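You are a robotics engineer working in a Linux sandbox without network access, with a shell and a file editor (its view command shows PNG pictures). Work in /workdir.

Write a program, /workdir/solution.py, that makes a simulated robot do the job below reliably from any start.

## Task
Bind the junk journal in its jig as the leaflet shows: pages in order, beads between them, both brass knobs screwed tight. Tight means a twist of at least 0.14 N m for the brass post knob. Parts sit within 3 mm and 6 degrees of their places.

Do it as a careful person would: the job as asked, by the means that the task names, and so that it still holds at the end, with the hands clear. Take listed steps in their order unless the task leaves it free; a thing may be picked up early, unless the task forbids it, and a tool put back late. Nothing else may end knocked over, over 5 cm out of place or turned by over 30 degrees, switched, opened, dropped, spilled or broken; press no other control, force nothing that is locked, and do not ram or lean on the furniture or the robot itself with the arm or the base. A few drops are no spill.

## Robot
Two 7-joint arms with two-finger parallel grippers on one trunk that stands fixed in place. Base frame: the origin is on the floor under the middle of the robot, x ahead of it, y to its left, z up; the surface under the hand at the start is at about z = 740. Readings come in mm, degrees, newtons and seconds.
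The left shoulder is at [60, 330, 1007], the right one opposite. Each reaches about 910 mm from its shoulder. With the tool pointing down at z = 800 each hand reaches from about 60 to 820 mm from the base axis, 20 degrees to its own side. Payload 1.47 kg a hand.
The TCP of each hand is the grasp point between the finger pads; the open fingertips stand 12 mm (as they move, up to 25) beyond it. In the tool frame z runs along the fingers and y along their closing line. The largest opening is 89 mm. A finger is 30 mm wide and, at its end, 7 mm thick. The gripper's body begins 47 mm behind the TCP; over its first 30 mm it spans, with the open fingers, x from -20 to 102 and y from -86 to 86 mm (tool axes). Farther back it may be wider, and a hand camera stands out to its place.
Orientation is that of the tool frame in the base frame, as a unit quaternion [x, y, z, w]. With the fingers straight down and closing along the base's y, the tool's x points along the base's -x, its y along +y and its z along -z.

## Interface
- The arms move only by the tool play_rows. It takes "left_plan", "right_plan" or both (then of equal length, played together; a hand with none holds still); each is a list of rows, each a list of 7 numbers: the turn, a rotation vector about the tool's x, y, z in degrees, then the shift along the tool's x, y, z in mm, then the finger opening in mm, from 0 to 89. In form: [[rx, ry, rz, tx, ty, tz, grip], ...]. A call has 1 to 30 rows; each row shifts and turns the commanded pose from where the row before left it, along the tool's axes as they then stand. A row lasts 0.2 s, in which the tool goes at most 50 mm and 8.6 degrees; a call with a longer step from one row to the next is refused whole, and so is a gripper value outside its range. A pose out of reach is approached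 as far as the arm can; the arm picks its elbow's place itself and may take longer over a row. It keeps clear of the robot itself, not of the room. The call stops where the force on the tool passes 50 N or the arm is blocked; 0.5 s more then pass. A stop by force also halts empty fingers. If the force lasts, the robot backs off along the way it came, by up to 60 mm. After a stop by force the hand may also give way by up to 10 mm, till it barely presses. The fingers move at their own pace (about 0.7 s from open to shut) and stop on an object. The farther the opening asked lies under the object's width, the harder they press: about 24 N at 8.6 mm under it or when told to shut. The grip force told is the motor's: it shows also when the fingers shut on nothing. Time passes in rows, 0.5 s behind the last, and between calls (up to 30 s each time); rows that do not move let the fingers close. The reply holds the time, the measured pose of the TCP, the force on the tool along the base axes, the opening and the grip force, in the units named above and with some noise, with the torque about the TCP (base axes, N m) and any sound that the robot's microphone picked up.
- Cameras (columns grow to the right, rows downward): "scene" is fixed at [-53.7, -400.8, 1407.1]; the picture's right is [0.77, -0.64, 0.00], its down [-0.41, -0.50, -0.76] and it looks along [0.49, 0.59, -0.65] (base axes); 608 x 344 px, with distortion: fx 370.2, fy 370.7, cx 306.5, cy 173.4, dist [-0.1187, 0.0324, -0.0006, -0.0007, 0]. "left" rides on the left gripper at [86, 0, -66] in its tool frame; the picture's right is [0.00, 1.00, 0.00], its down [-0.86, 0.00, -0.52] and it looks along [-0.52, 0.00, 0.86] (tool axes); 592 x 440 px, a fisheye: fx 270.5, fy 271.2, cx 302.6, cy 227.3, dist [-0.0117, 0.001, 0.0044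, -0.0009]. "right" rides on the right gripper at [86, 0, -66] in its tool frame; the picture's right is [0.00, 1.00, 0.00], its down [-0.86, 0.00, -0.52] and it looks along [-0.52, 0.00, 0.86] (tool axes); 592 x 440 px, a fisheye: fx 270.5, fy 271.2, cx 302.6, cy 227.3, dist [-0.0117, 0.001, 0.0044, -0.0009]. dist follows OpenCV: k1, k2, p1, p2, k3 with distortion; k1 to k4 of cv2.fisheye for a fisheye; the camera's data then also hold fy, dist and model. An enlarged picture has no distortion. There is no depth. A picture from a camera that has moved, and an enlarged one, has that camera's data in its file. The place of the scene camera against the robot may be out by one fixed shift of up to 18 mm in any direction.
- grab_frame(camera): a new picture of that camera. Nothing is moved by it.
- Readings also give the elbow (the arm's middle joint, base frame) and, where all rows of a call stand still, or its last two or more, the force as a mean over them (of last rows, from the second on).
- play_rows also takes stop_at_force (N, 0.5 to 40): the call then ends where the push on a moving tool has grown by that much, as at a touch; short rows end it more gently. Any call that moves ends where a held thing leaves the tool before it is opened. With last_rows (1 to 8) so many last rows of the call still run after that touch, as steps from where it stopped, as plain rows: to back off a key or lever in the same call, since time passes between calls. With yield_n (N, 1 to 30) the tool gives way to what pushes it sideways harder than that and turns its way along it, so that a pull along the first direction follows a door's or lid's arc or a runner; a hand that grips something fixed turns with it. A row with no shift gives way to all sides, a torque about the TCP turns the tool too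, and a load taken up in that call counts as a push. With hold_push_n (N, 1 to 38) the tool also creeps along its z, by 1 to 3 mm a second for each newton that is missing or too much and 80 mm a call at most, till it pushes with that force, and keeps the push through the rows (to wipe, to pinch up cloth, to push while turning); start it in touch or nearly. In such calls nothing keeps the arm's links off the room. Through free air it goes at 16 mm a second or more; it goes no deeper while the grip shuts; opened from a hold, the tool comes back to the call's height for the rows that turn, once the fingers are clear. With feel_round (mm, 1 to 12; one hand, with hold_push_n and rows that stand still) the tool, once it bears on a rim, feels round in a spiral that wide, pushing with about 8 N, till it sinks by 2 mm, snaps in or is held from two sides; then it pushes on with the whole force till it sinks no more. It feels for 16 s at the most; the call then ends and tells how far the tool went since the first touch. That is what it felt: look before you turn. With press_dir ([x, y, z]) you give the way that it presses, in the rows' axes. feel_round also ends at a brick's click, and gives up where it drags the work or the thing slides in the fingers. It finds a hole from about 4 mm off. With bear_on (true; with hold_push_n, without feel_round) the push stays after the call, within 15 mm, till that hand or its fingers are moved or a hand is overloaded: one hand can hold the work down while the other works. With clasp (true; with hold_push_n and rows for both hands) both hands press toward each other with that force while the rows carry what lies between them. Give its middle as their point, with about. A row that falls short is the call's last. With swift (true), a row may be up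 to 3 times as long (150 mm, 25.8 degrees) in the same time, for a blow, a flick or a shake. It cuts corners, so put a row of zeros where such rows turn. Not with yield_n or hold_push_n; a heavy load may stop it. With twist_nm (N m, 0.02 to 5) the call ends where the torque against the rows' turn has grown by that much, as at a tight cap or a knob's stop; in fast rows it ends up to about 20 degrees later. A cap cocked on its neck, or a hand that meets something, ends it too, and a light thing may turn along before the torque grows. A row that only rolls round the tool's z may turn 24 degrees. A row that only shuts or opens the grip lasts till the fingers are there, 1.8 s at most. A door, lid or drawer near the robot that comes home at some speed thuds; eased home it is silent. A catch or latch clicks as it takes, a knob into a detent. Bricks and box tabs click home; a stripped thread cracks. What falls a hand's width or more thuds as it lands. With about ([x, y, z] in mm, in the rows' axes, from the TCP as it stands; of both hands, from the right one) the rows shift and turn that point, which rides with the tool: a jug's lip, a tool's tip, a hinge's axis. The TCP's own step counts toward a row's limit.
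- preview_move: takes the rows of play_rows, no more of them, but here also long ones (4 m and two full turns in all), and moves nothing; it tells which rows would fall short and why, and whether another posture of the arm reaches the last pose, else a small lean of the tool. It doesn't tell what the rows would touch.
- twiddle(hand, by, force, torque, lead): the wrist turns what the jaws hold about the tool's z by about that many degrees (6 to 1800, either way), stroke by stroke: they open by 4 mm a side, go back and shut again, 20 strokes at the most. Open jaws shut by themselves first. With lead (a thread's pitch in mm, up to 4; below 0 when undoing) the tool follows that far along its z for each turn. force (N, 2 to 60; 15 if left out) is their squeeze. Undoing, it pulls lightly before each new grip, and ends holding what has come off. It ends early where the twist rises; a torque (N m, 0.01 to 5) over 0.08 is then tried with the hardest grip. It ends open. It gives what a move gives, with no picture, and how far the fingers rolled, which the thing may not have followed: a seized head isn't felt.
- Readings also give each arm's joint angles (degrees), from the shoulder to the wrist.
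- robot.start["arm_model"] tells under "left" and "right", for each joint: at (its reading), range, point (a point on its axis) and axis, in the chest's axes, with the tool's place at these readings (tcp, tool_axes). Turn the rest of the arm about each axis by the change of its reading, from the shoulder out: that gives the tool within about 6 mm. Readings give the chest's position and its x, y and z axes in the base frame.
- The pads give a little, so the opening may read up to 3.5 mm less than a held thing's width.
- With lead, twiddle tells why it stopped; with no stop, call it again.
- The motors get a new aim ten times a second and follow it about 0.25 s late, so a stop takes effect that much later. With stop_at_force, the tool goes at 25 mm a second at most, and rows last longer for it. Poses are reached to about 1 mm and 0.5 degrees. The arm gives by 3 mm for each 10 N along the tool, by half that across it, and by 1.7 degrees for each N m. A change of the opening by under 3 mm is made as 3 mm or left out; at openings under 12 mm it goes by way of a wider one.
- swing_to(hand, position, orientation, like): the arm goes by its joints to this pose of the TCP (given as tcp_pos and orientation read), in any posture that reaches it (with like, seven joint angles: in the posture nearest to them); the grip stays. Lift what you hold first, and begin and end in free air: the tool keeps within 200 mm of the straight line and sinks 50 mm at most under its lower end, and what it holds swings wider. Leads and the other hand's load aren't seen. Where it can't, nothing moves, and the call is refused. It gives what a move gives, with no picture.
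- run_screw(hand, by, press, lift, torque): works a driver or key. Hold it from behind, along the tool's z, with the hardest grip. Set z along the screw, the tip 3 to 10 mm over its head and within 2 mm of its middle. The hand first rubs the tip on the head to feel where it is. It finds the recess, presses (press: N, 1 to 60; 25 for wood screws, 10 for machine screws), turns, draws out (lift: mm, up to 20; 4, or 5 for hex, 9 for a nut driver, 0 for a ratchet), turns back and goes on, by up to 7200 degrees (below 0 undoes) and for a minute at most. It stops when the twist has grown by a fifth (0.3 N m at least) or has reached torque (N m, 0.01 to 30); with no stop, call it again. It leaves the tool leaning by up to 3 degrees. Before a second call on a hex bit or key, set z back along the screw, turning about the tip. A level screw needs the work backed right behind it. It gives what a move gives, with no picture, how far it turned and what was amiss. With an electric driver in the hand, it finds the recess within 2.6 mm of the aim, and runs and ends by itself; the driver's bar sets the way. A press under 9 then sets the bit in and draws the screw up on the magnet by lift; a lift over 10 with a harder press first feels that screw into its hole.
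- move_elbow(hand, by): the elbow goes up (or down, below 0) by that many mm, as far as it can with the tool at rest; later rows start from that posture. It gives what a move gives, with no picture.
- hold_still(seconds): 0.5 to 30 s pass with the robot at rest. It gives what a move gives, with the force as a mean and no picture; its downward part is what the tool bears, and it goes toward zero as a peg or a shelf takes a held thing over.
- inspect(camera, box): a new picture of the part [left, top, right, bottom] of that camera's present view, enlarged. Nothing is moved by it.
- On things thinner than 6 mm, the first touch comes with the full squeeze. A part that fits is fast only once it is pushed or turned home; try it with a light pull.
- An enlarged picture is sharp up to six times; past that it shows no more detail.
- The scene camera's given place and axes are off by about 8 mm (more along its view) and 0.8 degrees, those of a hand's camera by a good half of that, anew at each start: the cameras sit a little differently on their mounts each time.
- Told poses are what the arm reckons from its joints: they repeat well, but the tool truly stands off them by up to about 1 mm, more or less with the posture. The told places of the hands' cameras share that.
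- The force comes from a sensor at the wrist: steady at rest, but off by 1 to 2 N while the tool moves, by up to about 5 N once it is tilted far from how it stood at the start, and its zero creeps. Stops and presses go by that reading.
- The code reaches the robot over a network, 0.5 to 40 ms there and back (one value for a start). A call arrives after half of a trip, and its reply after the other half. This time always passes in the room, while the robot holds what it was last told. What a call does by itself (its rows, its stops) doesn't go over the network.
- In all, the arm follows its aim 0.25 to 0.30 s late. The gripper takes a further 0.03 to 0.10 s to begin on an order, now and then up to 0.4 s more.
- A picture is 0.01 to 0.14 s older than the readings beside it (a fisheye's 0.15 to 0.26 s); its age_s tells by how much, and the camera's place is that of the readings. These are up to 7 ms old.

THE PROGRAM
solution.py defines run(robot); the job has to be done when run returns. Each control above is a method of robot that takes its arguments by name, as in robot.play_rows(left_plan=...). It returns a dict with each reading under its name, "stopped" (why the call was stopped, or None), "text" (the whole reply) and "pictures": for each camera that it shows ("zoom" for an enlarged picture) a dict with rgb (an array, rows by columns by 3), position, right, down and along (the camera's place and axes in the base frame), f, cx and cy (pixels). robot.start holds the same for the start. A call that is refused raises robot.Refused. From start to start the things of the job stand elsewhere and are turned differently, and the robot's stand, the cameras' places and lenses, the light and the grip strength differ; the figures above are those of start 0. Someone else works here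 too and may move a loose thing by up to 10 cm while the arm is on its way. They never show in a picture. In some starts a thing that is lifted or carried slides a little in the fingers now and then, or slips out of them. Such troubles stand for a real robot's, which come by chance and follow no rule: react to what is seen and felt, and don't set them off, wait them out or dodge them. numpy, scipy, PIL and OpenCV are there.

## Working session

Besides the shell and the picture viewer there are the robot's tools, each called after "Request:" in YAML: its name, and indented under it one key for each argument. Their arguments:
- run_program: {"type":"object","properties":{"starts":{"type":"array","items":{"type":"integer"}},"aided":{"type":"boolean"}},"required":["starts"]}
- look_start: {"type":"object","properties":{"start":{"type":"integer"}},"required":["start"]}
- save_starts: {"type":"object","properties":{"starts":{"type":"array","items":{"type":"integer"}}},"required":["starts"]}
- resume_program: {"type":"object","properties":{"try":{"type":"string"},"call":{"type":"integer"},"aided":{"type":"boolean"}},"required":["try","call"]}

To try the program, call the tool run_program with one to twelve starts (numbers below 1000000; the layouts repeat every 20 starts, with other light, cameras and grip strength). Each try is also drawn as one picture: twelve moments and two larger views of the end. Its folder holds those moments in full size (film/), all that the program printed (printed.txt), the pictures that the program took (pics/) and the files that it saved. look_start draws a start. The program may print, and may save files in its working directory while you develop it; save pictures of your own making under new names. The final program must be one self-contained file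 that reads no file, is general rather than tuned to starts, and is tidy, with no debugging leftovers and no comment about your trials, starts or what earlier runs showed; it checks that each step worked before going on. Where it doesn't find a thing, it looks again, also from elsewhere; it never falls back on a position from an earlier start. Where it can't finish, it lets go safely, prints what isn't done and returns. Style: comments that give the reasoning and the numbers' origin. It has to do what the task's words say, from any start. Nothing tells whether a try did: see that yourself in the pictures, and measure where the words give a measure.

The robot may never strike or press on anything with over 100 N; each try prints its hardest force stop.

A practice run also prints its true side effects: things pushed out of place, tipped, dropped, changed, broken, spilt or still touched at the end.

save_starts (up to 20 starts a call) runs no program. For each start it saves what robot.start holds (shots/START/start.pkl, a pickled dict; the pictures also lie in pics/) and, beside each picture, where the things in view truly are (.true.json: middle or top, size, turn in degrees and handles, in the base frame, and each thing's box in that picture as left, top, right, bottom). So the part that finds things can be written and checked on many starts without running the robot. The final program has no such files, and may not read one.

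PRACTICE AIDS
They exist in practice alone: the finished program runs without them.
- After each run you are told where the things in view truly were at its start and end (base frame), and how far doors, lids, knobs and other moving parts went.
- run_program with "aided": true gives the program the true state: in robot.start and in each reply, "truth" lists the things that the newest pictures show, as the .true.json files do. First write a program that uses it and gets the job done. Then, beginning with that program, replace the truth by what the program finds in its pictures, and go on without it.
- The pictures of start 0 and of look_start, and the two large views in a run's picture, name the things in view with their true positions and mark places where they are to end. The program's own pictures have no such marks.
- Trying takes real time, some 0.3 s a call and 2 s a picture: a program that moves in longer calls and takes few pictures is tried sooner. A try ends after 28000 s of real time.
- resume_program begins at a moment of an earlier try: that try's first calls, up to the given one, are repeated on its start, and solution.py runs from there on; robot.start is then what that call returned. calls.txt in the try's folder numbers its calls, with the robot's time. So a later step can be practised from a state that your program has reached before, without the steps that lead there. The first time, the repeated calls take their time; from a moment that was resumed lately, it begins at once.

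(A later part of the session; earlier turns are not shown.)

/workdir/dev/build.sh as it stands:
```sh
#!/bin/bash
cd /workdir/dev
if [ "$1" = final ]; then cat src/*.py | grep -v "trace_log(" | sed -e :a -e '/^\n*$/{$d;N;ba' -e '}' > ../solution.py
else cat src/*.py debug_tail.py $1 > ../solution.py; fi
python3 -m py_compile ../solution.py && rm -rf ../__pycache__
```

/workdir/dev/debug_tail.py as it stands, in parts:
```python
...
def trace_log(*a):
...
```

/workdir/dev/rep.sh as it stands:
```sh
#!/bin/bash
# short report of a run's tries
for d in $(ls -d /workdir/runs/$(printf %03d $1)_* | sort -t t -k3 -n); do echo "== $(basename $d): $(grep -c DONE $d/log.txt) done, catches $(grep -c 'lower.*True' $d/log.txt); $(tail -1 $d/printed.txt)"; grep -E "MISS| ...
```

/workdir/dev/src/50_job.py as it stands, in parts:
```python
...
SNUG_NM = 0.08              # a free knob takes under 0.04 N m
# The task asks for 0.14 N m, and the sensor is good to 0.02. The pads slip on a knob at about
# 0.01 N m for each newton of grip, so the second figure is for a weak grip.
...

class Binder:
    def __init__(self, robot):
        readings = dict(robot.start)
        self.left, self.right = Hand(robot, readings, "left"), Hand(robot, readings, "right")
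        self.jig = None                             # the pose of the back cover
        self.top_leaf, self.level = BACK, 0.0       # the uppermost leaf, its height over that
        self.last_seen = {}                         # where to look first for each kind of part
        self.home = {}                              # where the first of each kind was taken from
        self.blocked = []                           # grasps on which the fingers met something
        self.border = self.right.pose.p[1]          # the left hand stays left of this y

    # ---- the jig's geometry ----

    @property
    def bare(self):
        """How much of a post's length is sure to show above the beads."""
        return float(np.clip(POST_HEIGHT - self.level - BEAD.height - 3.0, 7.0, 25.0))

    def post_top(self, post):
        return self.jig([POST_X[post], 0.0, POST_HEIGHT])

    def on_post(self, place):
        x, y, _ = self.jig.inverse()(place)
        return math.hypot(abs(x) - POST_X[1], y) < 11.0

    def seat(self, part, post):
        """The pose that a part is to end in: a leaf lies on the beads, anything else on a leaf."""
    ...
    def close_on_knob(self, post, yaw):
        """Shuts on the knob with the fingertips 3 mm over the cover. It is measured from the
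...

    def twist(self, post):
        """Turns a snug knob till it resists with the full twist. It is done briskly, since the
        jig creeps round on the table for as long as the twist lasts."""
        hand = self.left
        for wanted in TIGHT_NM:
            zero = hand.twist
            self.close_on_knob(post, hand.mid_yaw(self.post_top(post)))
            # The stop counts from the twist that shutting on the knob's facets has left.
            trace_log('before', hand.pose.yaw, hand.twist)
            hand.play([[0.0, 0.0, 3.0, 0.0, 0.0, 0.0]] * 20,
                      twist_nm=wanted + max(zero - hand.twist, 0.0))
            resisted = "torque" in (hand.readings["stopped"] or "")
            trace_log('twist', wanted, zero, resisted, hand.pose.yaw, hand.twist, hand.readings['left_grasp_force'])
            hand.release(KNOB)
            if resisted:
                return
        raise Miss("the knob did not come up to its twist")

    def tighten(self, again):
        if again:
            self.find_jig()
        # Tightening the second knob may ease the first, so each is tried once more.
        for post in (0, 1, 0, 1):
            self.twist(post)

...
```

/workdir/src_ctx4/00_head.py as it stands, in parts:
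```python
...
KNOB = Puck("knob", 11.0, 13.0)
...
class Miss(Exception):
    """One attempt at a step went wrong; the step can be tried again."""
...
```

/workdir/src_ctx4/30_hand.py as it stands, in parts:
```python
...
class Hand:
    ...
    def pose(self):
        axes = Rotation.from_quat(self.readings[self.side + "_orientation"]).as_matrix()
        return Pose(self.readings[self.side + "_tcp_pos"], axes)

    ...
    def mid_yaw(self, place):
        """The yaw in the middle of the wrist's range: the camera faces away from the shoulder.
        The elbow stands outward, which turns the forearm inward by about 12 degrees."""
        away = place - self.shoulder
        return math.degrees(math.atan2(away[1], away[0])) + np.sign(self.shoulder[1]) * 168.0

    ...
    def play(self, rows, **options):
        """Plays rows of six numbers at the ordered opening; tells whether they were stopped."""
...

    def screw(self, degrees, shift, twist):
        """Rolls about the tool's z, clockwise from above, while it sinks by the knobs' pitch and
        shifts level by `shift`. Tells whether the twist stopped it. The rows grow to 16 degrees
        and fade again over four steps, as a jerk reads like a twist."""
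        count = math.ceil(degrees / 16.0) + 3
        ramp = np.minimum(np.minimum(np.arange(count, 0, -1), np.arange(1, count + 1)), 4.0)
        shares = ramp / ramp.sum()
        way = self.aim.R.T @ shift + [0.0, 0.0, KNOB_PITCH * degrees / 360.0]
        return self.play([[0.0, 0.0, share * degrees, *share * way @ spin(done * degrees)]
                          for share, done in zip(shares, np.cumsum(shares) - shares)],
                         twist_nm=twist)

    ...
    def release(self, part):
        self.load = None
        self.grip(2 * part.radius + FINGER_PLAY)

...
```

```bash
cd /workdir/dev; python3 - <<'E'
def sub(f,a,b):
    s=open(f).read(); assert s.count(a)==1,(f,a,s.count(a)); open(f,'w').write(s.replace(a,b))
s=open('src/50_job.py').read()
a=s.index("# The task asks for 0.14 N m"); b=s.index("\n\nclass Binder")
s=s[:a]+'''# The task asks for 0.14 N m. The first figure adds room for the sensor's noise and stays under
# the 0.19 at which the loose jig creeps round. The pads slip over a knob's facets at 0.008 N m
# for each newton of grip, so a weak grip can only prove the second.
TIGHT_NM = (0.17, 0.145)
WEAK_GRIP_N = 22.0
'''+s[b:]
a=s.index("    def twist(self, post):"); b=s.index("    def tighten(self, again):")
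s=s[:a]+'''    def twist(self, post):
        """Turns a snug knob till it resists with the full twist. A stroke of 90 degrees takes
        the pads over two facets, should they slip."""
        hand, slips = self.left, False
        for wanted in TIGHT_NM:
            zero = hand.twist
            self.close_on_knob(post, hand.mid_yaw(self.post_top(post)) + 45.0)
            trace_log('before', hand.pose.yaw, hand.twist, hand.squeeze)
            # The stop counts from the twist that shutting on the facets has left.
            hand.roll([3.0] * 30, twist_nm=max(wanted + zero - hand.twist, 0.05))
            resisted = "torque" in (hand.readings["stopped"] or "")
            trace_log('twist', wanted, zero, resisted, hand.pose.yaw, hand.twist, hand.squeeze, slips)
            if resisted:
                # The stop comes late and the robot backs off from it, so the turn is made good.
                # Slipping pads give a tenth more when they are turned briskly.
                hand.roll([3.0, 8.0, 16.0, *[24.0] * 3, 16.0, 8.0, 3.0] if slips else [3.0, 3.0])
                trace_log('  after', hand.pose.yaw, hand.twist, hand.squeeze)
                return hand.release(KNOB)
            slips = hand.squeeze < WEAK_GRIP_N
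            hand.release(KNOB)
        raise Miss("the knob did not come up to its twist")

'''+s[b:]
open('src/50_job.py','w').write(s)
sub('src/30_hand.py','''    @property
    def joints(self):''','''    @property
    def squeeze(self):
        return self.readings[self.side + "_grasp_force"]

    @property
    def joints(self):''')
sub('src/30_hand.py','''    def screw(self, degrees''','''    def roll(self, steps, **options):
        """Rolls about the tool's z, clockwise from above, by these degrees a row."""
        self.play([[0.0, 0.0, step, 0.0, 0.0, 0.0] for step in steps], **options)

    def screw(self, degrees''')
E
./build.sh
```

```text
(no output)
```

```bash
cd /workdir/dev; sed -i 's/hand.mid_yaw(self.post_top(post)) + 45.0)/hand.mid_yaw(self.post_top(post)) + 90.0)/' src/50_job.py; ./build.sh; grep -n "90.0)" src/50_job.py | head
```

```text
130:                for x in (310.0, 490.0) for y in (0.0, 240.0, 480.0, 720.0)]
194:                for yaw in (0.0, 90.0):
484:        for more in (0.0, 90.0, -90.0):
578:            self.close_on_knob(post, hand.mid_yaw(self.post_top(post)) + 90.0)
```

Request:
run_program:
  starts: [30,31,32,33,35,36,37,38,42,44,47,49]

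```text
start 30: the program ran to its end; ended at 1456 s after 799 calls; force stops 0; side effects: none; picture: runs/057_start30/film.png
truly, at the start (base frame, mm): spacer bead middle [320.0, 10.0, 750.0], turned -90.0 degrees; spacer bead middle [320.0, -42.0, 750.0], turned -90.0 degrees; cream journal page middle [487.0, 358.0, 751.0], turned -91.0 degrees; spacer bead middle [320.0, -94.0, 750.0], turned -90.0 degrees; spacer bead middle [320.0, -146.0, 750.0], turned -90.0 degrees; pink journal page middle [363.0, 511.0, 751.0], turned -91.0 degrees; spacer bead middle [320.0, -198.0, 750.0], turned -90.0 degrees; spacer bead middle [372.0, 10.0, 750.0], turned -90.0 degrees; blue journal page middle [491.0, 508.0, 751.0], turned -91.0 degrees; spacer bead middle [372.0, -42.0, 750.0], turned -90.0 degrees; spacer bead middle [372.0, -94.0, 750.0], turned -90.0 degrees; brown journal page middle [359.0, 361.0, 751.0], turned -91.0 degrees; spacer bead middle [372.0, -146.0, 750.0], turned -90.0 degrees; spacer bead middle [372.0, -198.0, 750.0], turned -90.0 degrees; front cover middle [485.0, -65.0, 753.0], turned -73.0 degrees; brass post knob middle [455.0, -170.0, 752.0], turned 90.0 degrees
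truly, at the end (base frame, mm): cream journal page middle [474.0, 172.0, 772.0], turned -91.0 degrees; pink journal page middle [475.0, 172.0, 784.0], turned -91.0 degrees; blue journal page middle [475.0, 171.0, 795.0], turned -91.0 degrees; brown journal page middle [474.0, 172.0, 806.0], turned -91.0 degrees; front cover middle [474.0, 171.0, 818.0], turned -92.0 degrees; brass post knob middle [506.0, 223.0, 821.0], turned -74.0 degrees; brass post knob middle [446.0, 224.0, 821.0], turned -30.0 degrees; journal page board middle [429.0, 435.0, 744.0], turned -91.0 degrees; back cover middle [475.0, 172.0, 788.0], turned -91.0 degrees; binding jig middle [475.0, 172.0, 749.0], turned -91.0 degrees
bead 2 under the cream page: the bead slipped out of the fingers
the blue page: the blue page slipped out of the fingers
the brown page: the brown page slipped out of the fingers
knob 1: the knob slipped out of the fingers
The journal is bound and both knobs are tight.

start 31: the program ran to its end; ended at 1325 s after 718 calls; force stops 0; side effects: none; picture: runs/057_start31/film.png
truly, at the start (base frame, mm): spacer bead middle [320.0, -40.0, 750.0], turned -90.0 degrees; spacer bead middle [335.0, -77.0, 750.0], turned -34.0 degrees; cream journal page middle [487.0, 348.0, 751.0], turned -85.0 degrees; spacer bead middle [320.0, -144.0, 750.0], turned -90.0 degrees; spacer bead middle [320.0, -196.0, 750.0], turned -90.0 degrees; pink journal page middle [347.0, 487.0, 751.0], turned -85.0 degrees; spacer bead middle [320.0, -248.0, 750.0], turned -90.0 degrees; spacer bead middle [372.0, -40.0, 750.0], turned -90.0 degrees; blue journal page middle [474.0, 498.0, 751.0], turned -85.0 degrees; spacer bead middle [372.0, -92.0, 750.0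], turned -90.0 degrees; spacer bead middle [372.0, -144.0, 750.0], turned -90.0 degrees; brown journal page middle [360.0, 337.0, 751.0], turned -85.0 degrees; spacer bead middle [372.0, -196.0, 750.0], turned -90.0 degrees; spacer bead middle [392.0, -246.0, 750.0], turned 173.0 degrees; front cover middle [485.0, -95.0, 753.0], turned -90.0 degrees; brass post knob middle [455.0, -220.0, 752.0], turned 90.0 degrees
truly, at the end (base frame, mm): cream journal page middle [476.0, 120.0, 772.0], turned -91.0 degrees; pink journal page middle [476.0, 121.0, 784.0], turned -91.0 degrees; blue journal page middle [476.0, 120.0, 795.0], turned -91.0 degrees; brown journal page middle [476.0, 120.0, 806.0], turned -91.0 degrees; front cover middle [476.0, 120.0, 818.0], turned -92.0 degrees; brass post knob middle [507.0, 172.0, 821.0], turned -71.0 degrees; brass post knob middle [447.0, 173.0, 821.0], turned -11.0 degrees; journal page board middle [421.0, 418.0, 744.0], turned -85.0 degrees; back cover middle [476.0, 121.0, 788.0], turned -91.0 degrees; binding jig middle [476.0, 121.0, 749.0], turned -90.0 degrees
bead 1 under the cream page: the bead is no longer where it was
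The journal is bound and both knobs are tight.

start 32: the program ran to its end; ended at 1436 s after 778 calls; force stops 0; side effects: none; picture: runs/057_start32/film.png
truly, at the start (base frame, mm): spacer bead middle [254.0, 57.0, 750.0], turned -88.0 degrees; spacer bead middle [240.0, -1.0, 750.0], turned 28.0 degrees; cream journal page middle [435.0, 433.0, 751.0], turned -92.0 degrees; spacer bead middle [258.0, -47.0, 750.0], turned -88.0 degrees; spacer bead middle [260.0, -99.0, 750.0], turned -88.0 degrees; pink journal page middle [311.0, 586.0, 751.0], turned -92.0 degrees; spacer bead middle [262.0, -136.0, 750.0], turned 110.0 degrees; spacer bead middle [306.0, 59.0, 750.0], turned -88.0 degrees; blue journal page middle [439.0, 583.0, 751.0], turned -92.0 degrees; spacer bead middle [308.0, 7.0, 750.0], turned -88.0 degrees; spacer bead middle [310.0, -45.0, 750.0], turned -88.0 degrees; brown journal page middle [307.0, 436.0, 751.0], turned -92.0 degrees; spacer bead middle [312.0, -97.0, 750.0], turned -88.0 degrees; spacer bead middle [314.0, -149.0, 750.0], turned -88.0 degrees; front cover middle [421.0, 9.0, 753.0], turned -88.0 degrees; brass post knob middle [396.0, -117.0, 752.0], turned 92.0 degrees
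truly, at the end (base frame, mm): cream journal page middle [426.0, 220.0, 772.0], turned -90.0 degrees; pink journal page middle [425.0, 220.0, 784.0], turned -90.0 degrees; blue journal page middle [425.0, 220.0, 795.0], turned -90.0 degrees; brown journal page middle [425.0, 220.0, 806.0], turned -91.0 degrees; front cover middle [424.0, 220.0, 818.0], turned -91.0 degrees; brass post knob middle [456.0, 272.0, 821.0], turned -74.0 degrees; brass post knob middle [396.0, 272.0, 821.0], turned 77.0 degrees; back cover middle [425.0, 220.0, 788.0], turned -90.0 degrees; binding jig middle [425.0, 220.0, 749.0], turned -90.0 degrees; journal page board middle [377.0, 509.0, 744.0], turned -92.0 degrees; green t-shirt middle [576.0, -362.0, 772.0], its own corners (two of the hem, then the upper outer ends) [[581.0, -441.0, 741.0], [572.0, -369.0, 741.0], [674.0, -312.0, 741.0], [499.0, -417.0, 741.0]], the middle of its top edge [598.0, -278.0, 745.0], 20% lying open
the pink page: the pink page slipped out of the fingers
the front cover: the front cover slipped out of the fingers
The journal is bound and both knobs are tight.

start 33: the program ran to its end; ended at 1258 s after 684 calls; force stops 0; side effects: none; picture: runs/057_start33/film.png
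truly, at the start (base frame, mm): spacer bead middle [270.0, 10.0, 750.0], turned -90.0 degrees; spacer bead middle [252.0, -31.0, 750.0], turned 110.0 degrees; cream journal page middle [422.0, 383.0, 751.0], turned -94.0 degrees; spacer bead middle [270.0, -94.0, 750.0], turned -90.0 degrees; spacer bead middle [270.0, -146.0, 750.0], turned -90.0 degrees; pink journal page middle [306.0, 542.0, 751.0], turned -94.0 degrees; spacer bead middle [270.0, -198.0, 750.0], turned -90.0 degrees; spacer bead middle [322.0, 10.0, 750.0], turned -90.0 degrees; blue journal page middle [433.0, 533.0, 751.0], turned -94.0 degrees; spacer bead middle [322.0, -42.0, 750.0], turned -90.0 degrees; spacer bead middle [322.0, -94.0, 750.0], turned -90.0 degrees; brown journal page middle [295.0, 392.0, 751.0], turned -94.0 degrees; spacer bead middle [322.0, -146.0, 750.0], turned -90.0 degrees; spacer bead middle [322.0, -198.0, 750.0], turned -90.0 degrees; front cover middle [435.0, -45.0, 753.0], turned -90.0 degrees; brass post knob middle [405.0, -170.0, 752.0], turned 90.0 degrees
truly, at the end (base frame, mm): cream journal page middle [426.0, 170.0, 772.0], turned -91.0 degrees; pink journal page middle [425.0, 170.0, 784.0], turned -91.0 degrees; blue journal page middle [426.0, 170.0, 795.0], turned -91.0 degrees; brown journal page middle [425.0, 170.0, 806.0], turned -91.0 degrees; front cover middle [425.0, 171.0, 818.0], turned -91.0 degrees; brass post knob middle [456.0, 222.0, 821.0], turned 10.0 degrees; brass post knob middle [396.0, 223.0, 821.0], turned 6.0 degrees; journal page board middle [368.0, 462.0, 744.0], turned -94.0 degrees; back cover middle [425.0, 170.0, 788.0], turned -91.0 degrees; binding jig middle [425.0, 170.0, 749.0], turned -90.0 degrees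; green t-shirt middle [576.0, -412.0, 772.0], its own corners (two of the hem, then the upper outer ends) [[581.0, -491.0, 741.0], [572.0, -419.0, 741.0], [674.0, -362.0, 741.0], [499.0, -467.0, 741.0]], the middle of its top edge [598.0, -328.0, 745.0], 20% lying open
The journal is bound and both knobs are tight.

start 35: the program ran to its end; ended at 1305 s after 698 calls; force stops 0; side effects: none; picture: runs/057_start35/film.png
truly, at the start (base frame, mm): spacer bead middle [316.0, 54.0, 750.0], turned -89.0 degrees; spacer bead middle [317.0, 2.0, 750.0], turned -89.0 degrees; cream journal page middle [500.0, 442.0, 751.0], turned -84.0 degrees; spacer bead middle [318.0, -50.0, 750.0], turned -89.0 degrees; spacer bead middle [319.0, -102.0, 750.0], turned -89.0 degrees; pink journal page middle [358.0, 578.0, 751.0], turned -84.0 degrees; spacer bead middle [320.0, -154.0, 750.0], turned -89.0 degrees; spacer bead middle [351.0, 69.0, 750.0], turned -28.0 degrees; blue journal page middle [485.0, 591.0, 751.0], turned -84.0 degrees; spacer bead middle [369.0, 3.0, 750.0], turned -89.0 degrees; spacer bead middle [370.0, -49.0, 750.0], turned -89.0 degrees; brown journal page middle [373.0, 429.0, 751.0], turned -84.0 degrees; spacer bead middle [360.0, -110.0, 750.0], turned -86.0 degrees; spacer bead middle [372.0, -153.0, 750.0], turned -89.0 degrees; front cover middle [482.0, 2.0, 753.0], turned -89.0 degrees; brass post knob middle [439.0, -118.0, 752.0], turned -116.0 degrees
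truly, at the end (base frame, mm): cream journal page middle [475.0, 221.0, 772.0], turned -91.0 degrees; pink journal page middle [475.0, 221.0, 784.0], turned -91.0 degrees; blue journal page middle [475.0, 220.0, 795.0], turned -92.0 degrees; brown journal page middle [475.0, 220.0, 806.0], turned -92.0 degrees; front cover middle [475.0, 220.0, 818.0], turned -92.0 degrees; brass post knob middle [446.0, 273.0, 821.0], turned 85.0 degrees; brass post knob middle [506.0, 272.0, 821.0], turned 17.0 degrees; back cover middle [475.0, 221.0, 788.0], turned -91.0 degrees; binding jig middle [475.0, 221.0, 749.0], turned -91.0 degrees; journal page board middle [433.0, 510.0, 744.0], turned -84.0 degrees
bead 2 under the cream page: the bead is no longer where it was
The journal is bound and both knobs are tight.

start 36: the program ran to its end; ended at 1307 s after 698 calls; force stops 0; side effects: none; picture: runs/057_start36/film.png
truly, at the start (base frame, mm): spacer bead middle [423.0, 7.0, 750.0], turned 109.0 degrees; spacer bead middle [408.0, -38.0, 750.0], turned -92.0 degrees; cream journal page middle [586.0, 405.0, 751.0], turned -90.0 degrees; spacer bead middle [407.0, -90.0, 750.0], turned -92.0 degrees; spacer bead middle [410.0, -154.0, 750.0], turned -7.0 degrees; pink journal page middle [457.0, 554.0, 751.0], turned -90.0 degrees; spacer bead middle [404.0, -194.0, 750.0], turned -92.0 degrees; spacer bead middle [462.0, 13.0, 750.0], turned -92.0 degrees; blue journal page middle [585.0, 555.0, 751.0], turned -90.0 degrees; spacer bead middle [457.0, -55.0, 750.0], turned 19.0 degrees; spacer bead middle [455.0, -106.0, 750.0], turned 112.0 degrees; brown journal page middle [458.0, 404.0, 751.0], turned -90.0 degrees; spacer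 bead middle [457.0, -143.0, 750.0], turned -92.0 degrees; spacer bead middle [456.0, -195.0, 750.0], turned -92.0 degrees; front cover middle [573.0, -45.0, 753.0], turned -92.0 degrees; brass post knob middle [540.0, -169.0, 752.0], turned 88.0 degrees
truly, at the end (base frame, mm): cream journal page middle [576.0, 171.0, 772.0], turned -91.0 degrees; pink journal page middle [576.0, 171.0, 784.0], turned -91.0 degrees; blue journal page middle [576.0, 171.0, 795.0], turned -91.0 degrees; brown journal page middle [575.0, 171.0, 806.0], turned -91.0 degrees; front cover middle [576.0, 171.0, 818.0], turned -92.0 degrees; brass post knob middle [547.0, 224.0, 821.0], turned -75.0 degrees; brass post knob middle [607.0, 222.0, 821.0], turned -117.0 degrees; journal page board middle [526.0, 480.0, 744.0], turned -90.0 degrees
The journal is bound and both knobs are tight.

start 37: the program ran to its end; ended at 1274 s after 689 calls; force stops 0; side effects: none; picture: runs/057_start37/film.png
truly, at the start (base frame, mm): spacer bead middle [270.0, 110.0, 750.0], turned -90.0 degrees; spacer bead middle [270.0, 58.0, 750.0], turned -90.0 degrees; cream journal page middle [415.0, 494.0, 751.0], turned -97.0 degrees; spacer bead middle [270.0, 6.0, 750.0], turned -90.0 degrees; spacer bead middle [285.0, -41.0, 750.0], turned 49.0 degrees; pink journal page middle [305.0, 658.0, 751.0], turned -97.0 degrees; spacer bead middle [270.0, -98.0, 750.0], turned -90.0 degrees; spacer bead middle [322.0, 110.0, 750.0], turned -90.0 degrees; blue journal page middle [432.0, 643.0, 751.0], turned -97.0 degrees; spacer bead middle [317.0, 47.0, 750.0], turned 96.0 degrees; spacer bead middle [322.0, 6.0, 750.0], turned -90.0 degrees; brown journal page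 middle [288.0, 509.0, 751.0], turned -97.0 degrees; spacer bead middle [322.0, -46.0, 750.0], turned -90.0 degrees; spacer bead middle [333.0, -84.0, 750.0], turned 87.0 degrees; front cover middle [435.0, 55.0, 753.0], turned -90.0 degrees; brass post knob middle [405.0, -70.0, 752.0], turned 90.0 degrees
truly, at the end (base frame, mm): cream journal page middle [427.0, 272.0, 772.0], turned -91.0 degrees; pink journal page middle [427.0, 273.0, 784.0], turned -92.0 degrees; blue journal page middle [427.0, 273.0, 795.0], turned -92.0 degrees; brown journal page middle [428.0, 272.0, 806.0], turned -91.0 degrees; front cover middle [426.0, 272.0, 818.0], turned -93.0 degrees; brass post knob middle [458.0, 323.0, 821.0], turned -4.0 degrees; brass post knob middle [398.0, 325.0, 821.0], turned -3.0 degrees; back cover middle [427.0, 272.0, 788.0], turned -92.0 degrees; binding jig middle [427.0, 273.0, 749.0], turned -91.0 degrees; green t-shirt middle [576.0, -312.0, 772.0], its own corners (two of the hem, then the upper outer ends) [[581.0, -391.0, 741.0], [572.0, -319.0, 741.0], [674.0, -262.0, 741.0], [499.0, -367.0, 741.0]], the middle of its top edge [598.0, -228.0, 745.0], 20% lying open; journal page board middle [364.0, 576.0, 744.0], turned -97.0 degrees
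The journal is bound and both knobs are tight.

start 38: the program ran to its end; ended at 1438 s after 772 calls; force stops 0; side effects: none; picture: runs/057_start38/film.png
truly, at the start (base frame, mm): spacer bead middle [270.0, -40.0, 750.0], turned -90.0 degrees; spacer bead middle [270.0, -92.0, 750.0], turned -90.0 degrees; cream journal page middle [445.0, 328.0, 751.0], turned -91.0 degrees; spacer bead middle [270.0, -144.0, 750.0], turned -90.0 degrees; spacer bead middle [270.0, -196.0, 750.0], turned -90.0 degrees; pink journal page middle [320.0, 480.0, 751.0], turned -91.0 degrees; spacer bead middle [270.0, -248.0, 750.0], turned -90.0 degrees; spacer bead middle [312.0, -54.0, 750.0], turned -179.0 degrees; blue journal page middle [448.0, 478.0, 751.0], turned -91.0 degrees; spacer bead middle [322.0, -92.0, 750.0], turned -90.0 degrees; spacer bead middle [322.0, -144.0, 750.0], turned -90.0 degrees; brown journal page middle [317.0, 330.0, 751.0], turned -91.0 degrees; spacer bead middle [322.0, -196.0, 750.0], turned -90.0 degrees; spacer bead middle [322.0, -248.0, 750.0], turned -90.0 degrees; front cover middle [401.0, -109.0, 753.0], turned 93.0 degrees; brass post knob middle [405.0, -220.0, 752.0], turned 90.0 degrees
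truly, at the end (base frame, mm): cream journal page middle [425.0, 120.0, 772.0], turned -91.0 degrees; pink journal page middle [425.0, 121.0, 784.0], turned -91.0 degrees; blue journal page middle [425.0, 120.0, 795.0], turned -91.0 degrees; brown journal page middle [425.0, 120.0, 806.0], turned -91.0 degrees; front cover middle [424.0, 120.0, 818.0], turned -92.0 degrees; brass post knob middle [396.0, 173.0, 821.0], turned -100.0 degrees; brass post knob middle [456.0, 172.0, 821.0], turned -88.0 degrees; journal page board middle [386.0, 404.0, 744.0], turned -91.0 degrees; back cover middle [425.0, 121.0, 788.0], turned -92.0 degrees; green t-shirt middle [576.0, -462.0, 772.0], its own corners (two of the hem, then the upper outer ends) [[581.0, -541.0, 741.0], [572.0, -469.0, 741.0], [674.0, -412.0, 741.0], [499.0, -517.0, 741.0]], the middle of its top edge [598.0, -378.0, 745.0], 20% lying open; binding jig middle [425.0, 121.0, 749.0], turned -91.0 degrees
knob 1: the knob slipped out of the fingers
The journal is bound and both knobs are tight.

start 42: the program ran to its end; ended at 1268 s after 683 calls; force stops 1, the hardest at 50 N; side effects: none; picture: runs/057_start42/film.png
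truly, at the start (base frame, mm): spacer bead middle [270.0, 60.0, 750.0], turned -90.0 degrees; spacer bead middle [270.0, 8.0, 750.0], turned -90.0 degrees; cream journal page middle [418.0, 418.0, 751.0], turned -100.0 degrees; spacer bead middle [270.0, -44.0, 750.0], turned -90.0 degrees; spacer bead middle [253.0, -94.0, 750.0], turned 123.0 degrees; pink journal page middle [317.0, 587.0, 751.0], turned -100.0 degrees; spacer bead middle [270.0, -148.0, 750.0], turned -90.0 degrees; spacer bead middle [322.0, 60.0, 750.0], turned -90.0 degrees; blue journal page middle [443.0, 566.0, 751.0], turned -100.0 degrees; spacer bead middle [322.0, 8.0, 750.0], turned -90.0 degrees; spacer bead middle [322.0, -44.0, 750.0], turned -90.0 degrees; brown journal page middle [292.0, 440.0, 751.0], turned -100.0 degrees; spacer bead middle [322.0, -96.0, 750.0], turned -90.0 degrees; spacer bead middle [322.0, -148.0, 750.0], turned -90.0 degrees; front cover middle [435.0, 5.0, 753.0], turned -90.0 degrees; brass post knob middle [405.0, -120.0, 752.0], turned 90.0 degrees
truly, at the end (base frame, mm): cream journal page middle [427.0, 223.0, 772.0], turned -91.0 degrees; pink journal page middle [426.0, 222.0, 784.0], turned -92.0 degrees; blue journal page middle [427.0, 222.0, 795.0], turned -92.0 degrees; brown journal page middle [426.0, 223.0, 806.0], turned -92.0 degrees; front cover middle [425.0, 222.0, 818.0], turned -92.0 degrees; brass post knob middle [397.0, 275.0, 821.0], turned -57.0 degrees; brass post knob middle [457.0, 274.0, 821.0], turned -26.0 degrees; back cover middle [426.0, 223.0, 788.0], turned -91.0 degrees; binding jig middle [426.0, 222.0, 749.0], turned -91.0 degrees; journal page board middle [371.0, 502.0, 744.0], turned -100.0 degrees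; green t-shirt middle [576.0, -362.0, 772.0], its own corners (two of the hem, then the upper outer ends) [[581.0, -441.0, 741.0], [572.0, -369.0, 741.0], [674.0, -312.0, 741.0], [499.0, -417.0, 741.0]], the middle of its top edge [598.0, -278.0, 745.0], 20% lying open
The journal is bound and both knobs are tight.

start 44: the program ran to its end; ended at 1601 s after 842 calls; force stops 0; side effects: none; picture: runs/057_start44/film.png
truly, at the start (base frame, mm): spacer bead middle [370.0, -90.0, 750.0], turned -90.0 degrees; spacer bead middle [370.0, -142.0, 750.0], turned -90.0 degrees; cream journal page middle [532.0, 304.0, 751.0], turned -88.0 degrees; spacer bead middle [370.0, -194.0, 750.0], turned -90.0 degrees; spacer bead middle [388.0, -238.0, 750.0], turned -65.0 degrees; pink journal page middle [400.0, 450.0, 751.0], turned -88.0 degrees; spacer bead middle [370.0, -298.0, 750.0], turned -90.0 degrees; spacer bead middle [422.0, -90.0, 750.0], turned -90.0 degrees; blue journal page middle [528.0, 454.0, 751.0], turned -88.0 degrees; spacer bead middle [422.0, -142.0, 750.0], turned -90.0 degrees; spacer bead middle [422.0, -194.0, 750.0], turned -90.0 degrees; brown journal page middle [404.0, 300.0, 751.0], turned -88.0 degrees; spacer bead middle [422.0, -246.0, 750.0], turned -90.0 degrees; spacer bead middle [422.0, -298.0, 750.0], turned -90.0 degrees; front cover middle [535.0, -145.0, 753.0], turned -90.0 degrees; brass post knob middle [505.0, -270.0, 752.0], turned 90.0 degrees
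truly, at the end (base frame, mm): cream journal page middle [527.0, 70.0, 772.0], turned -92.0 degrees; pink journal page middle [527.0, 69.0, 784.0], turned -92.0 degrees; blue journal page middle [527.0, 70.0, 795.0], turned -92.0 degrees; brown journal page middle [526.0, 70.0, 806.0], turned -92.0 degrees; front cover middle [526.0, 70.0, 818.0], turned -92.0 degrees; brass post knob middle [498.0, 123.0, 821.0], turned -96.0 degrees; brass post knob middle [558.0, 121.0, 821.0], turned -64.0 degrees; journal page board middle [470.0, 377.0, 744.0], turned -88.0 degrees
bead 2 under the brown page: the bead is no longer where it was
the brown page: the brown page slipped out of the fingers
The journal is bound and both knobs are tight.

start 47: the program ran to its end; ended at 1390 s after 740 calls; force stops 0; side effects: none; picture: runs/057_start47/film.png
truly, at the start (base frame, mm): spacer bead middle [414.0, 47.0, 750.0], turned 43.0 degrees; spacer bead middle [420.0, 8.0, 750.0], turned -90.0 degrees; cream journal page middle [574.0, 435.0, 751.0], turned -90.0 degrees; spacer bead middle [420.0, -44.0, 750.0], turned -90.0 degrees; spacer bead middle [420.0, -96.0, 750.0], turned -90.0 degrees; pink journal page middle [445.0, 584.0, 751.0], turned -90.0 degrees; spacer bead middle [420.0, -148.0, 750.0], turned -90.0 degrees; spacer bead middle [472.0, 60.0, 750.0], turned -90.0 degrees; blue journal page middle [573.0, 585.0, 751.0], turned -90.0 degrees; spacer bead middle [477.0, -3.0, 750.0], turned 119.0 degrees; spacer bead middle [472.0, -44.0, 750.0], turned -90.0 degrees; brown journal page middle [446.0, 434.0, 751.0], turned -90.0 degrees; spacer bead middle [472.0, -96.0, 750.0], turned -90.0 degrees; spacer bead middle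 [472.0, -148.0, 750.0], turned -90.0 degrees; front cover middle [585.0, 5.0, 753.0], turned -90.0 degrees; brass post knob middle [555.0, -120.0, 752.0], turned 90.0 degrees
truly, at the end (base frame, mm): cream journal page middle [574.0, 223.0, 772.0], turned -94.0 degrees; pink journal page middle [574.0, 223.0, 784.0], turned -94.0 degrees; blue journal page middle [574.0, 223.0, 795.0], turned -94.0 degrees; brown journal page middle [574.0, 223.0, 806.0], turned -95.0 degrees; front cover middle [573.0, 222.0, 818.0], turned -95.0 degrees; brass post knob middle [548.0, 277.0, 821.0], turned -43.0 degrees; brass post knob middle [608.0, 272.0, 821.0], turned -1.0 degrees; back cover middle [574.0, 223.0, 788.0], turned -94.0 degrees; journal page board middle [513.0, 509.0, 744.0], turned -90.0 degrees
The journal is bound and both knobs are tight.

start 49: the program ran to its end; ended at 1543 s after 811 calls; force stops 0; side effects: none; picture: runs/057_start49/film.png
truly, at the start (base frame, mm): spacer bead middle [370.0, -90.0, 750.0], turned -90.0 degrees; spacer bead middle [386.0, -149.0, 750.0], turned -163.0 degrees; cream journal page middle [545.0, 262.0, 751.0], turned -87.0 degrees; spacer bead middle [370.0, -194.0, 750.0], turned -90.0 degrees; spacer bead middle [370.0, -246.0, 750.0], turned -90.0 degrees; pink journal page middle [409.0, 405.0, 751.0], turned -87.0 degrees; spacer bead middle [370.0, -298.0, 750.0], turned -90.0 degrees; spacer bead middle [422.0, -90.0, 750.0], turned -90.0 degrees; blue journal page middle [537.0, 412.0, 751.0], turned -87.0 degrees; spacer bead middle [422.0, -142.0, 750.0], turned -90.0 degrees; spacer bead middle [422.0, -194.0, 750.0], turned -90.0 degrees; brown journal page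 middle [417.0, 255.0, 751.0], turned -87.0 degrees; spacer bead middle [422.0, -246.0, 750.0], turned -90.0 degrees; spacer bead middle [422.0, -298.0, 750.0], turned -90.0 degrees; front cover middle [535.0, -145.0, 753.0], turned -90.0 degrees; brass post knob middle [505.0, -270.0, 752.0], turned 90.0 degrees
truly, at the end (base frame, mm): cream journal page middle [527.0, 71.0, 772.0], turned -92.0 degrees; pink journal page middle [526.0, 72.0, 784.0], turned -92.0 degrees; blue journal page middle [527.0, 71.0, 795.0], turned -92.0 degrees; brown journal page middle [526.0, 72.0, 806.0], turned -93.0 degrees; front cover middle [526.0, 71.0, 818.0], turned -93.0 degrees; brass post knob middle [498.0, 125.0, 821.0], turned -3.0 degrees; brass post knob middle [558.0, 122.0, 821.0], turned 131.0 degrees; journal page board middle [481.0, 334.0, 744.0], turned -87.0 degrees
bead 1 under the brown page: the bead is no longer where it was
The journal is bound and both knobs are tight.
```

```bash
cd /workdir/dev; ./rep.sh 57 12; cd ../runs; grep -E "twist|after" 057_*/log.txt | grep -v MISS | cut -c10-120
```

```text
== 057_start30: 21 done, catches 1; The journal is bound and both knobs are tight.
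#85 STOP stopped in row 5 (left hand): the held thing left the tool; the commanded pose is now the measured one
#85 AGAIN the bead slipped out of the fingers
#85 MISS bead 2 under the cream page the bead slipped out of the fingers
#303 STOP stopped in row 6 (left hand): the held thing left the tool; the commanded pose is now the measured one
#303 AGAIN the blue page slipped out of the fingers
#303 MISS the blue page the blue page slipped out of the fingers
#421 STOP stopped in row 8 (left hand): the held thing left the tool; the commanded pose is now the measured one
#421 AGAIN the brown page slipped out of the fingers
#421 MISS the brown page the brown page slipped out of the fingers
#564 STOP stopped in row 12 (left hand): the held thing left the tool; the commanded pose is now the measured one
#564 AGAIN the knob slipped out of the fingers
#564 MISS knob 1 the knob slipped out of the fingers
== 057_start31: 21 done, catches 1; The journal is bound and both knobs are tight.
#58 MISS bead 1 under the cream page the bead is no longer where it was
== 057_start32: 21 done, catches 1; The journal is bound and both knobs are tight.
#213 STOP stopped in row 8 (left hand): the held thing left the tool; the commanded pose is now the measured one
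#213 AGAIN the pink page slipped out of the fingers
#213 MISS the pink page the pink page slipped out of the fingers
#488 STOP stopped in row 4 (left hand): the held thing left the tool; the commanded pose is now the measured one
#488 AGAIN the front cover slipped out of the fingers
#488 MISS the front cover the front cover slipped out of the fingers
== 057_start33: 21 done, catches 0; The journal is bound and both knobs are tight.
== 057_start35: 21 done, catches 0; The journal is bound and both knobs are tight.
#86 MISS bead 2 under the cream page the bead is no longer where it was
== 057_start36: 21 done, catches 2; The journal is bound and both knobs are tight.
#367 AGAIN the brown page no longer sits square in the fingers
== 057_start37: 21 done, catches 2; The journal is bound and both knobs are tight.
== 057_start38: 21 done, catches 5; The journal is bound and both knobs are tight.
#500 STOP stopped in row 5 (left hand): the held thing left the tool; the commanded pose is now the measured one
#500 AGAIN the knob slipped out of the fingers
#500 MISS knob 1 the knob slipped out of the fingers
== 057_start42: 21 done, catches 7; The journal is bound and both knobs are tight.
#38 STOP stopped in row 13 (left hand): the force on the tool passed its limit at 50 N (the readings are from after the stop); the commanded pose is now the measured one
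== 057_start44: 21 done, catches 2; The journal is bound and both knobs are tight.
#323 MISS bead 2 under the brown page the bead is no longer where it was
#403 STOP stopped in row 8 (left hand): the held thing left the tool; the commanded pose is now the measured one
#403 AGAIN the brown page slipped out of the fingers
#403 MISS the brown page the brown page slipped out of the fingers
== 057_start47: 21 done, catches 2; The journal is bound and both knobs are tight.
== 057_start49: 21 done, catches 2; The journal is bound and both knobs are tight.
#328 MISS bead 1 under the brown page the bead is no longer where it was
30/log.txt:#758 twist 0.17 -0.01 True -136.67 -0.11 27.00 False
30/log.txt:#759   after -141.93 0.13 27.70
30/log.txt:#770 twist 0.17 -0.02 True -136.06 -0.02 22.40 False
30/log.txt:#771   after -141.93 0.15 27.80
30/log.txt:#782 twist 0.17 -0.01 True -142.08 -0.10 25.70 False
30/log.txt:#783   after -147.73 0.19 26.50
30/log.txt:#794 twist 0.17 -0.02 True -116.50 -0.13 23.70 False
30/log.txt:#795   after -121.85 0.08 24.30
31/log.txt:#677 twist 0.17 0.00 True -158.44 -0.11 24.70 False
31/log.txt:#678   after -163.67 0.19 24.50
31/log.txt:#689 twist 0.17 -0.01 True -129.07 -0.10 20.80 False
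31/log.txt:#690   after -134.20 0.21 20.80
31/log.txt:#701 twist 0.17 -0.01 True -125.59 -0.09 21.40 False
31/log.txt:#702   after -130.97 0.20 21.70
31/log.txt:#713 twist 0.17 -0.01 True -132.87 -0.11 25.40 False
31/log.txt:#714   after -138.27 0.24 25.20
32/log.txt:#728 twist 0.17 -0.02 True -120.82 -0.12 27.60 False
32/log.txt:#729   after -126.10 0.16 27.70
32/log.txt:#742 twist 0.17 -0.02 True -133.84 -0.01 27.50 False
32/log.txt:#743   after -139.40 0.19 28.00
32/log.txt:#756 twist 0.17 -0.01 True -123.95 -0.11 26.80 False
32/log.txt:#757   after -129.43 0.20 26.90
32/log.txt:#770 twist 0.17 -0.01 True -111.92 -0.12 23.90 False
32/log.txt:#771   after -117.23 0.15 23.80
33/log.txt:#643 twist 0.17 -0.01 True -146.65 -0.11 22.00 False
33/log.txt:#644   after -151.98 0.17 21.90
33/log.txt:#655 twist 0.17 -0.02 True -141.83 -0.11 21.30 False
33/log.txt:#656   after -147.26 0.15 21.00
33/log.txt:#667 twist 0.17 -0.01 True -121.02 -0.10 24.60 False
33/log.txt:#668   after -126.77 0.11 24.00
33/log.txt:#679 twist 0.17 -0.01 True -118.56 -0.12 25.00 False
33/log.txt:#680   after -123.95 0.14 25.30
35/log.txt:#650 twist 0.17 -0.01 False 159.96 0.06 18.40 False
35/log.txt:#657 twist 0.14 0.00 True -115.58 -0.07 18.70 True
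35/log.txt:#658   after 118.51 -0.01 19.10
35/log.txt:#669 twist 0.17 -0.01 True -135.95 -0.11 22.00 False
35/log.txt:#670   after -141.35 0.12 21.60
35/log.txt:#681 twist 0.17 -0.01 True -123.95 -0.06 18.90 False
35/log.txt:#682   after -129.59 0.13 19.00
35/log.txt:#693 twist 0.17 -0.01 True -140.48 -0.09 21.60 False
35/log.txt:#694   after -146.17 0.15 22.40
36/log.txt:#657 twist 0.17 -0.01 True -130.46 -0.13 21.60 False
36/log.txt:#658   after -135.84 0.19 22.00
36/log.txt:#669 twist 0.17 -0.01 True -138.63 -0.11 26.60 False
36/log.txt:#670   after -144.25 0.19 27.20
36/log.txt:#681 twist 0.17 0.00 True 167.83 -0.07 26.90 False
36/log.txt:#682   after 162.28 0.20 26.80
36/log.txt:#693 twist 0.17 -0.01 True -115.16 -0.11 22.30 False
36/log.txt:#694   after -120.67 0.06 22.50
37/log.txt:#648 twist 0.17 0.01 True -120.41 -0.05 23.70 False
37/log.txt:#649   after -126.10 0.18 23.80
37/log.txt:#660 twist 0.17 0.02 True -117.90 -0.03 27.50 False
37/log.txt:#661   after -123.13 0.22 27.60
37/log.txt:#672 twist 0.17 0.02 True -114.24 0.06 27.40 False
37/log.txt:#673   after -120.00 0.23 26.60
37/log.txt:#684 twist 0.17 0.02 True -116.24 -0.08 28.30 False
37/log.txt:#685   after -121.85 0.21 28.10
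38/log.txt:#731 twist 0.17 0.02 True -154.71 -0.09 27.60 False
38/log.txt:#732   after -160.30 0.21 28.10
38/log.txt:#743 twist 0.17 0.02 True -140.59 -0.08 26.90 False
38/log.txt:#744   after -145.92 0.22 26.10
38/log.txt:#755 twist 0.17 0.02 True -128.41 -0.05 22.80 False
38/log.txt:#756   after -133.84 0.22 23.60
38/log.txt:#767 twist 0.17 0.02 True -149.15 -0.11 26.50 False
38/log.txt:#768   after -154.71 0.25 26.90
42/log.txt:#38 STOP stopped in row 13 (left hand): the force on the tool passed its limit at 50 N (the readings
42/log.txt:#642 twist 0.17 -0.01 True -170.13 -0.05 16.20 False
42/log.txt:#643   after -175.76 0.15 16.60
42/log.txt:#654 twist 0.17 0.00 True -142.19 0.03 19.80 False
42/log.txt:#655   after -147.95 0.18 20.00
42/log.txt:#666 twist 0.17 0.01 True -121.18 -0.09 19.60 False
42/log.txt:#667   after -126.61 0.12 19.40
42/log.txt:#678 twist 0.17 0.00 True -144.94 -0.05 16.50 False
42/log.txt:#679   after -150.68 0.11 17.30
44/log.txt:#801 twist 0.17 0.01 True -153.04 -0.09 22.40 False
44/log.txt:#802   after -158.57 0.20 22.30
44/log.txt:#813 twist 0.17 0.01 True -177.71 -0.05 27.80 False
44/log.txt:#814   after 176.79 0.22 28.20
44/log.txt:#825 twist 0.17 0.02 True -158.44 -0.01 27.40 False
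44/log.txt:#826   after -163.79 0.23 27.30
44/log.txt:#837 twist 0.17 0.01 True -129.69 -0.08 27.20 False
44/log.txt:#838   after -135.33 0.20 27.00
47/log.txt:#671 twist 0.17 0.00 False 161.36 0.13 20.90 False
47/log.txt:#678 twist 0.14 -0.01 True -109.79 -0.08 21.80 True
47/log.txt:#679   after 124.82 0.06 21.70
47/log.txt:#690 twist 0.17 -0.01 False 162.62 0.12 20.70 False
47/log.txt:#697 twist 0.14 -0.01 True -109.22 -0.07 20.30 True
47/log.txt:#698   after 124.82 0.02 20.20
47/log.txt:#709 twist 0.17 -0.01 False 161.70 0.13 19.90 False
47/log.txt:#716 twist 0.14 -0.01 True -161.70 -0.05 19.90 True
47/log.txt:#717   after 72.50 0.10 19.60
47/log.txt:#728 twist 0.17 0.00 False 162.64 0.04 20.60 False
47/log.txt:#735 twist 0.14 0.00 True -117.48 -0.06 19.90 True
47/log.txt:#736   after 116.66 0.01 19.70
49/log.txt:#770 twist 0.17 -0.01 True -152.71 -0.03 27.40 False
49/log.txt:#771   after -158.10 0.17 28.00
49/log.txt:#782 twist 0.17 -0.01 True -158.10 -0.11 26.10 False
49/log.txt:#783   after -163.20 0.18 26.30
49/log.txt:#794 twist 0.17 -0.01 True -130.35 -0.10 24.00 False
49/log.txt:#795   after -135.95 0.08 23.80
49/log.txt:#806 twist 0.17 -0.01 True -124.72 0.02 27.40 False
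49/log.txt:#807   after -130.20 0.21 27.80
```

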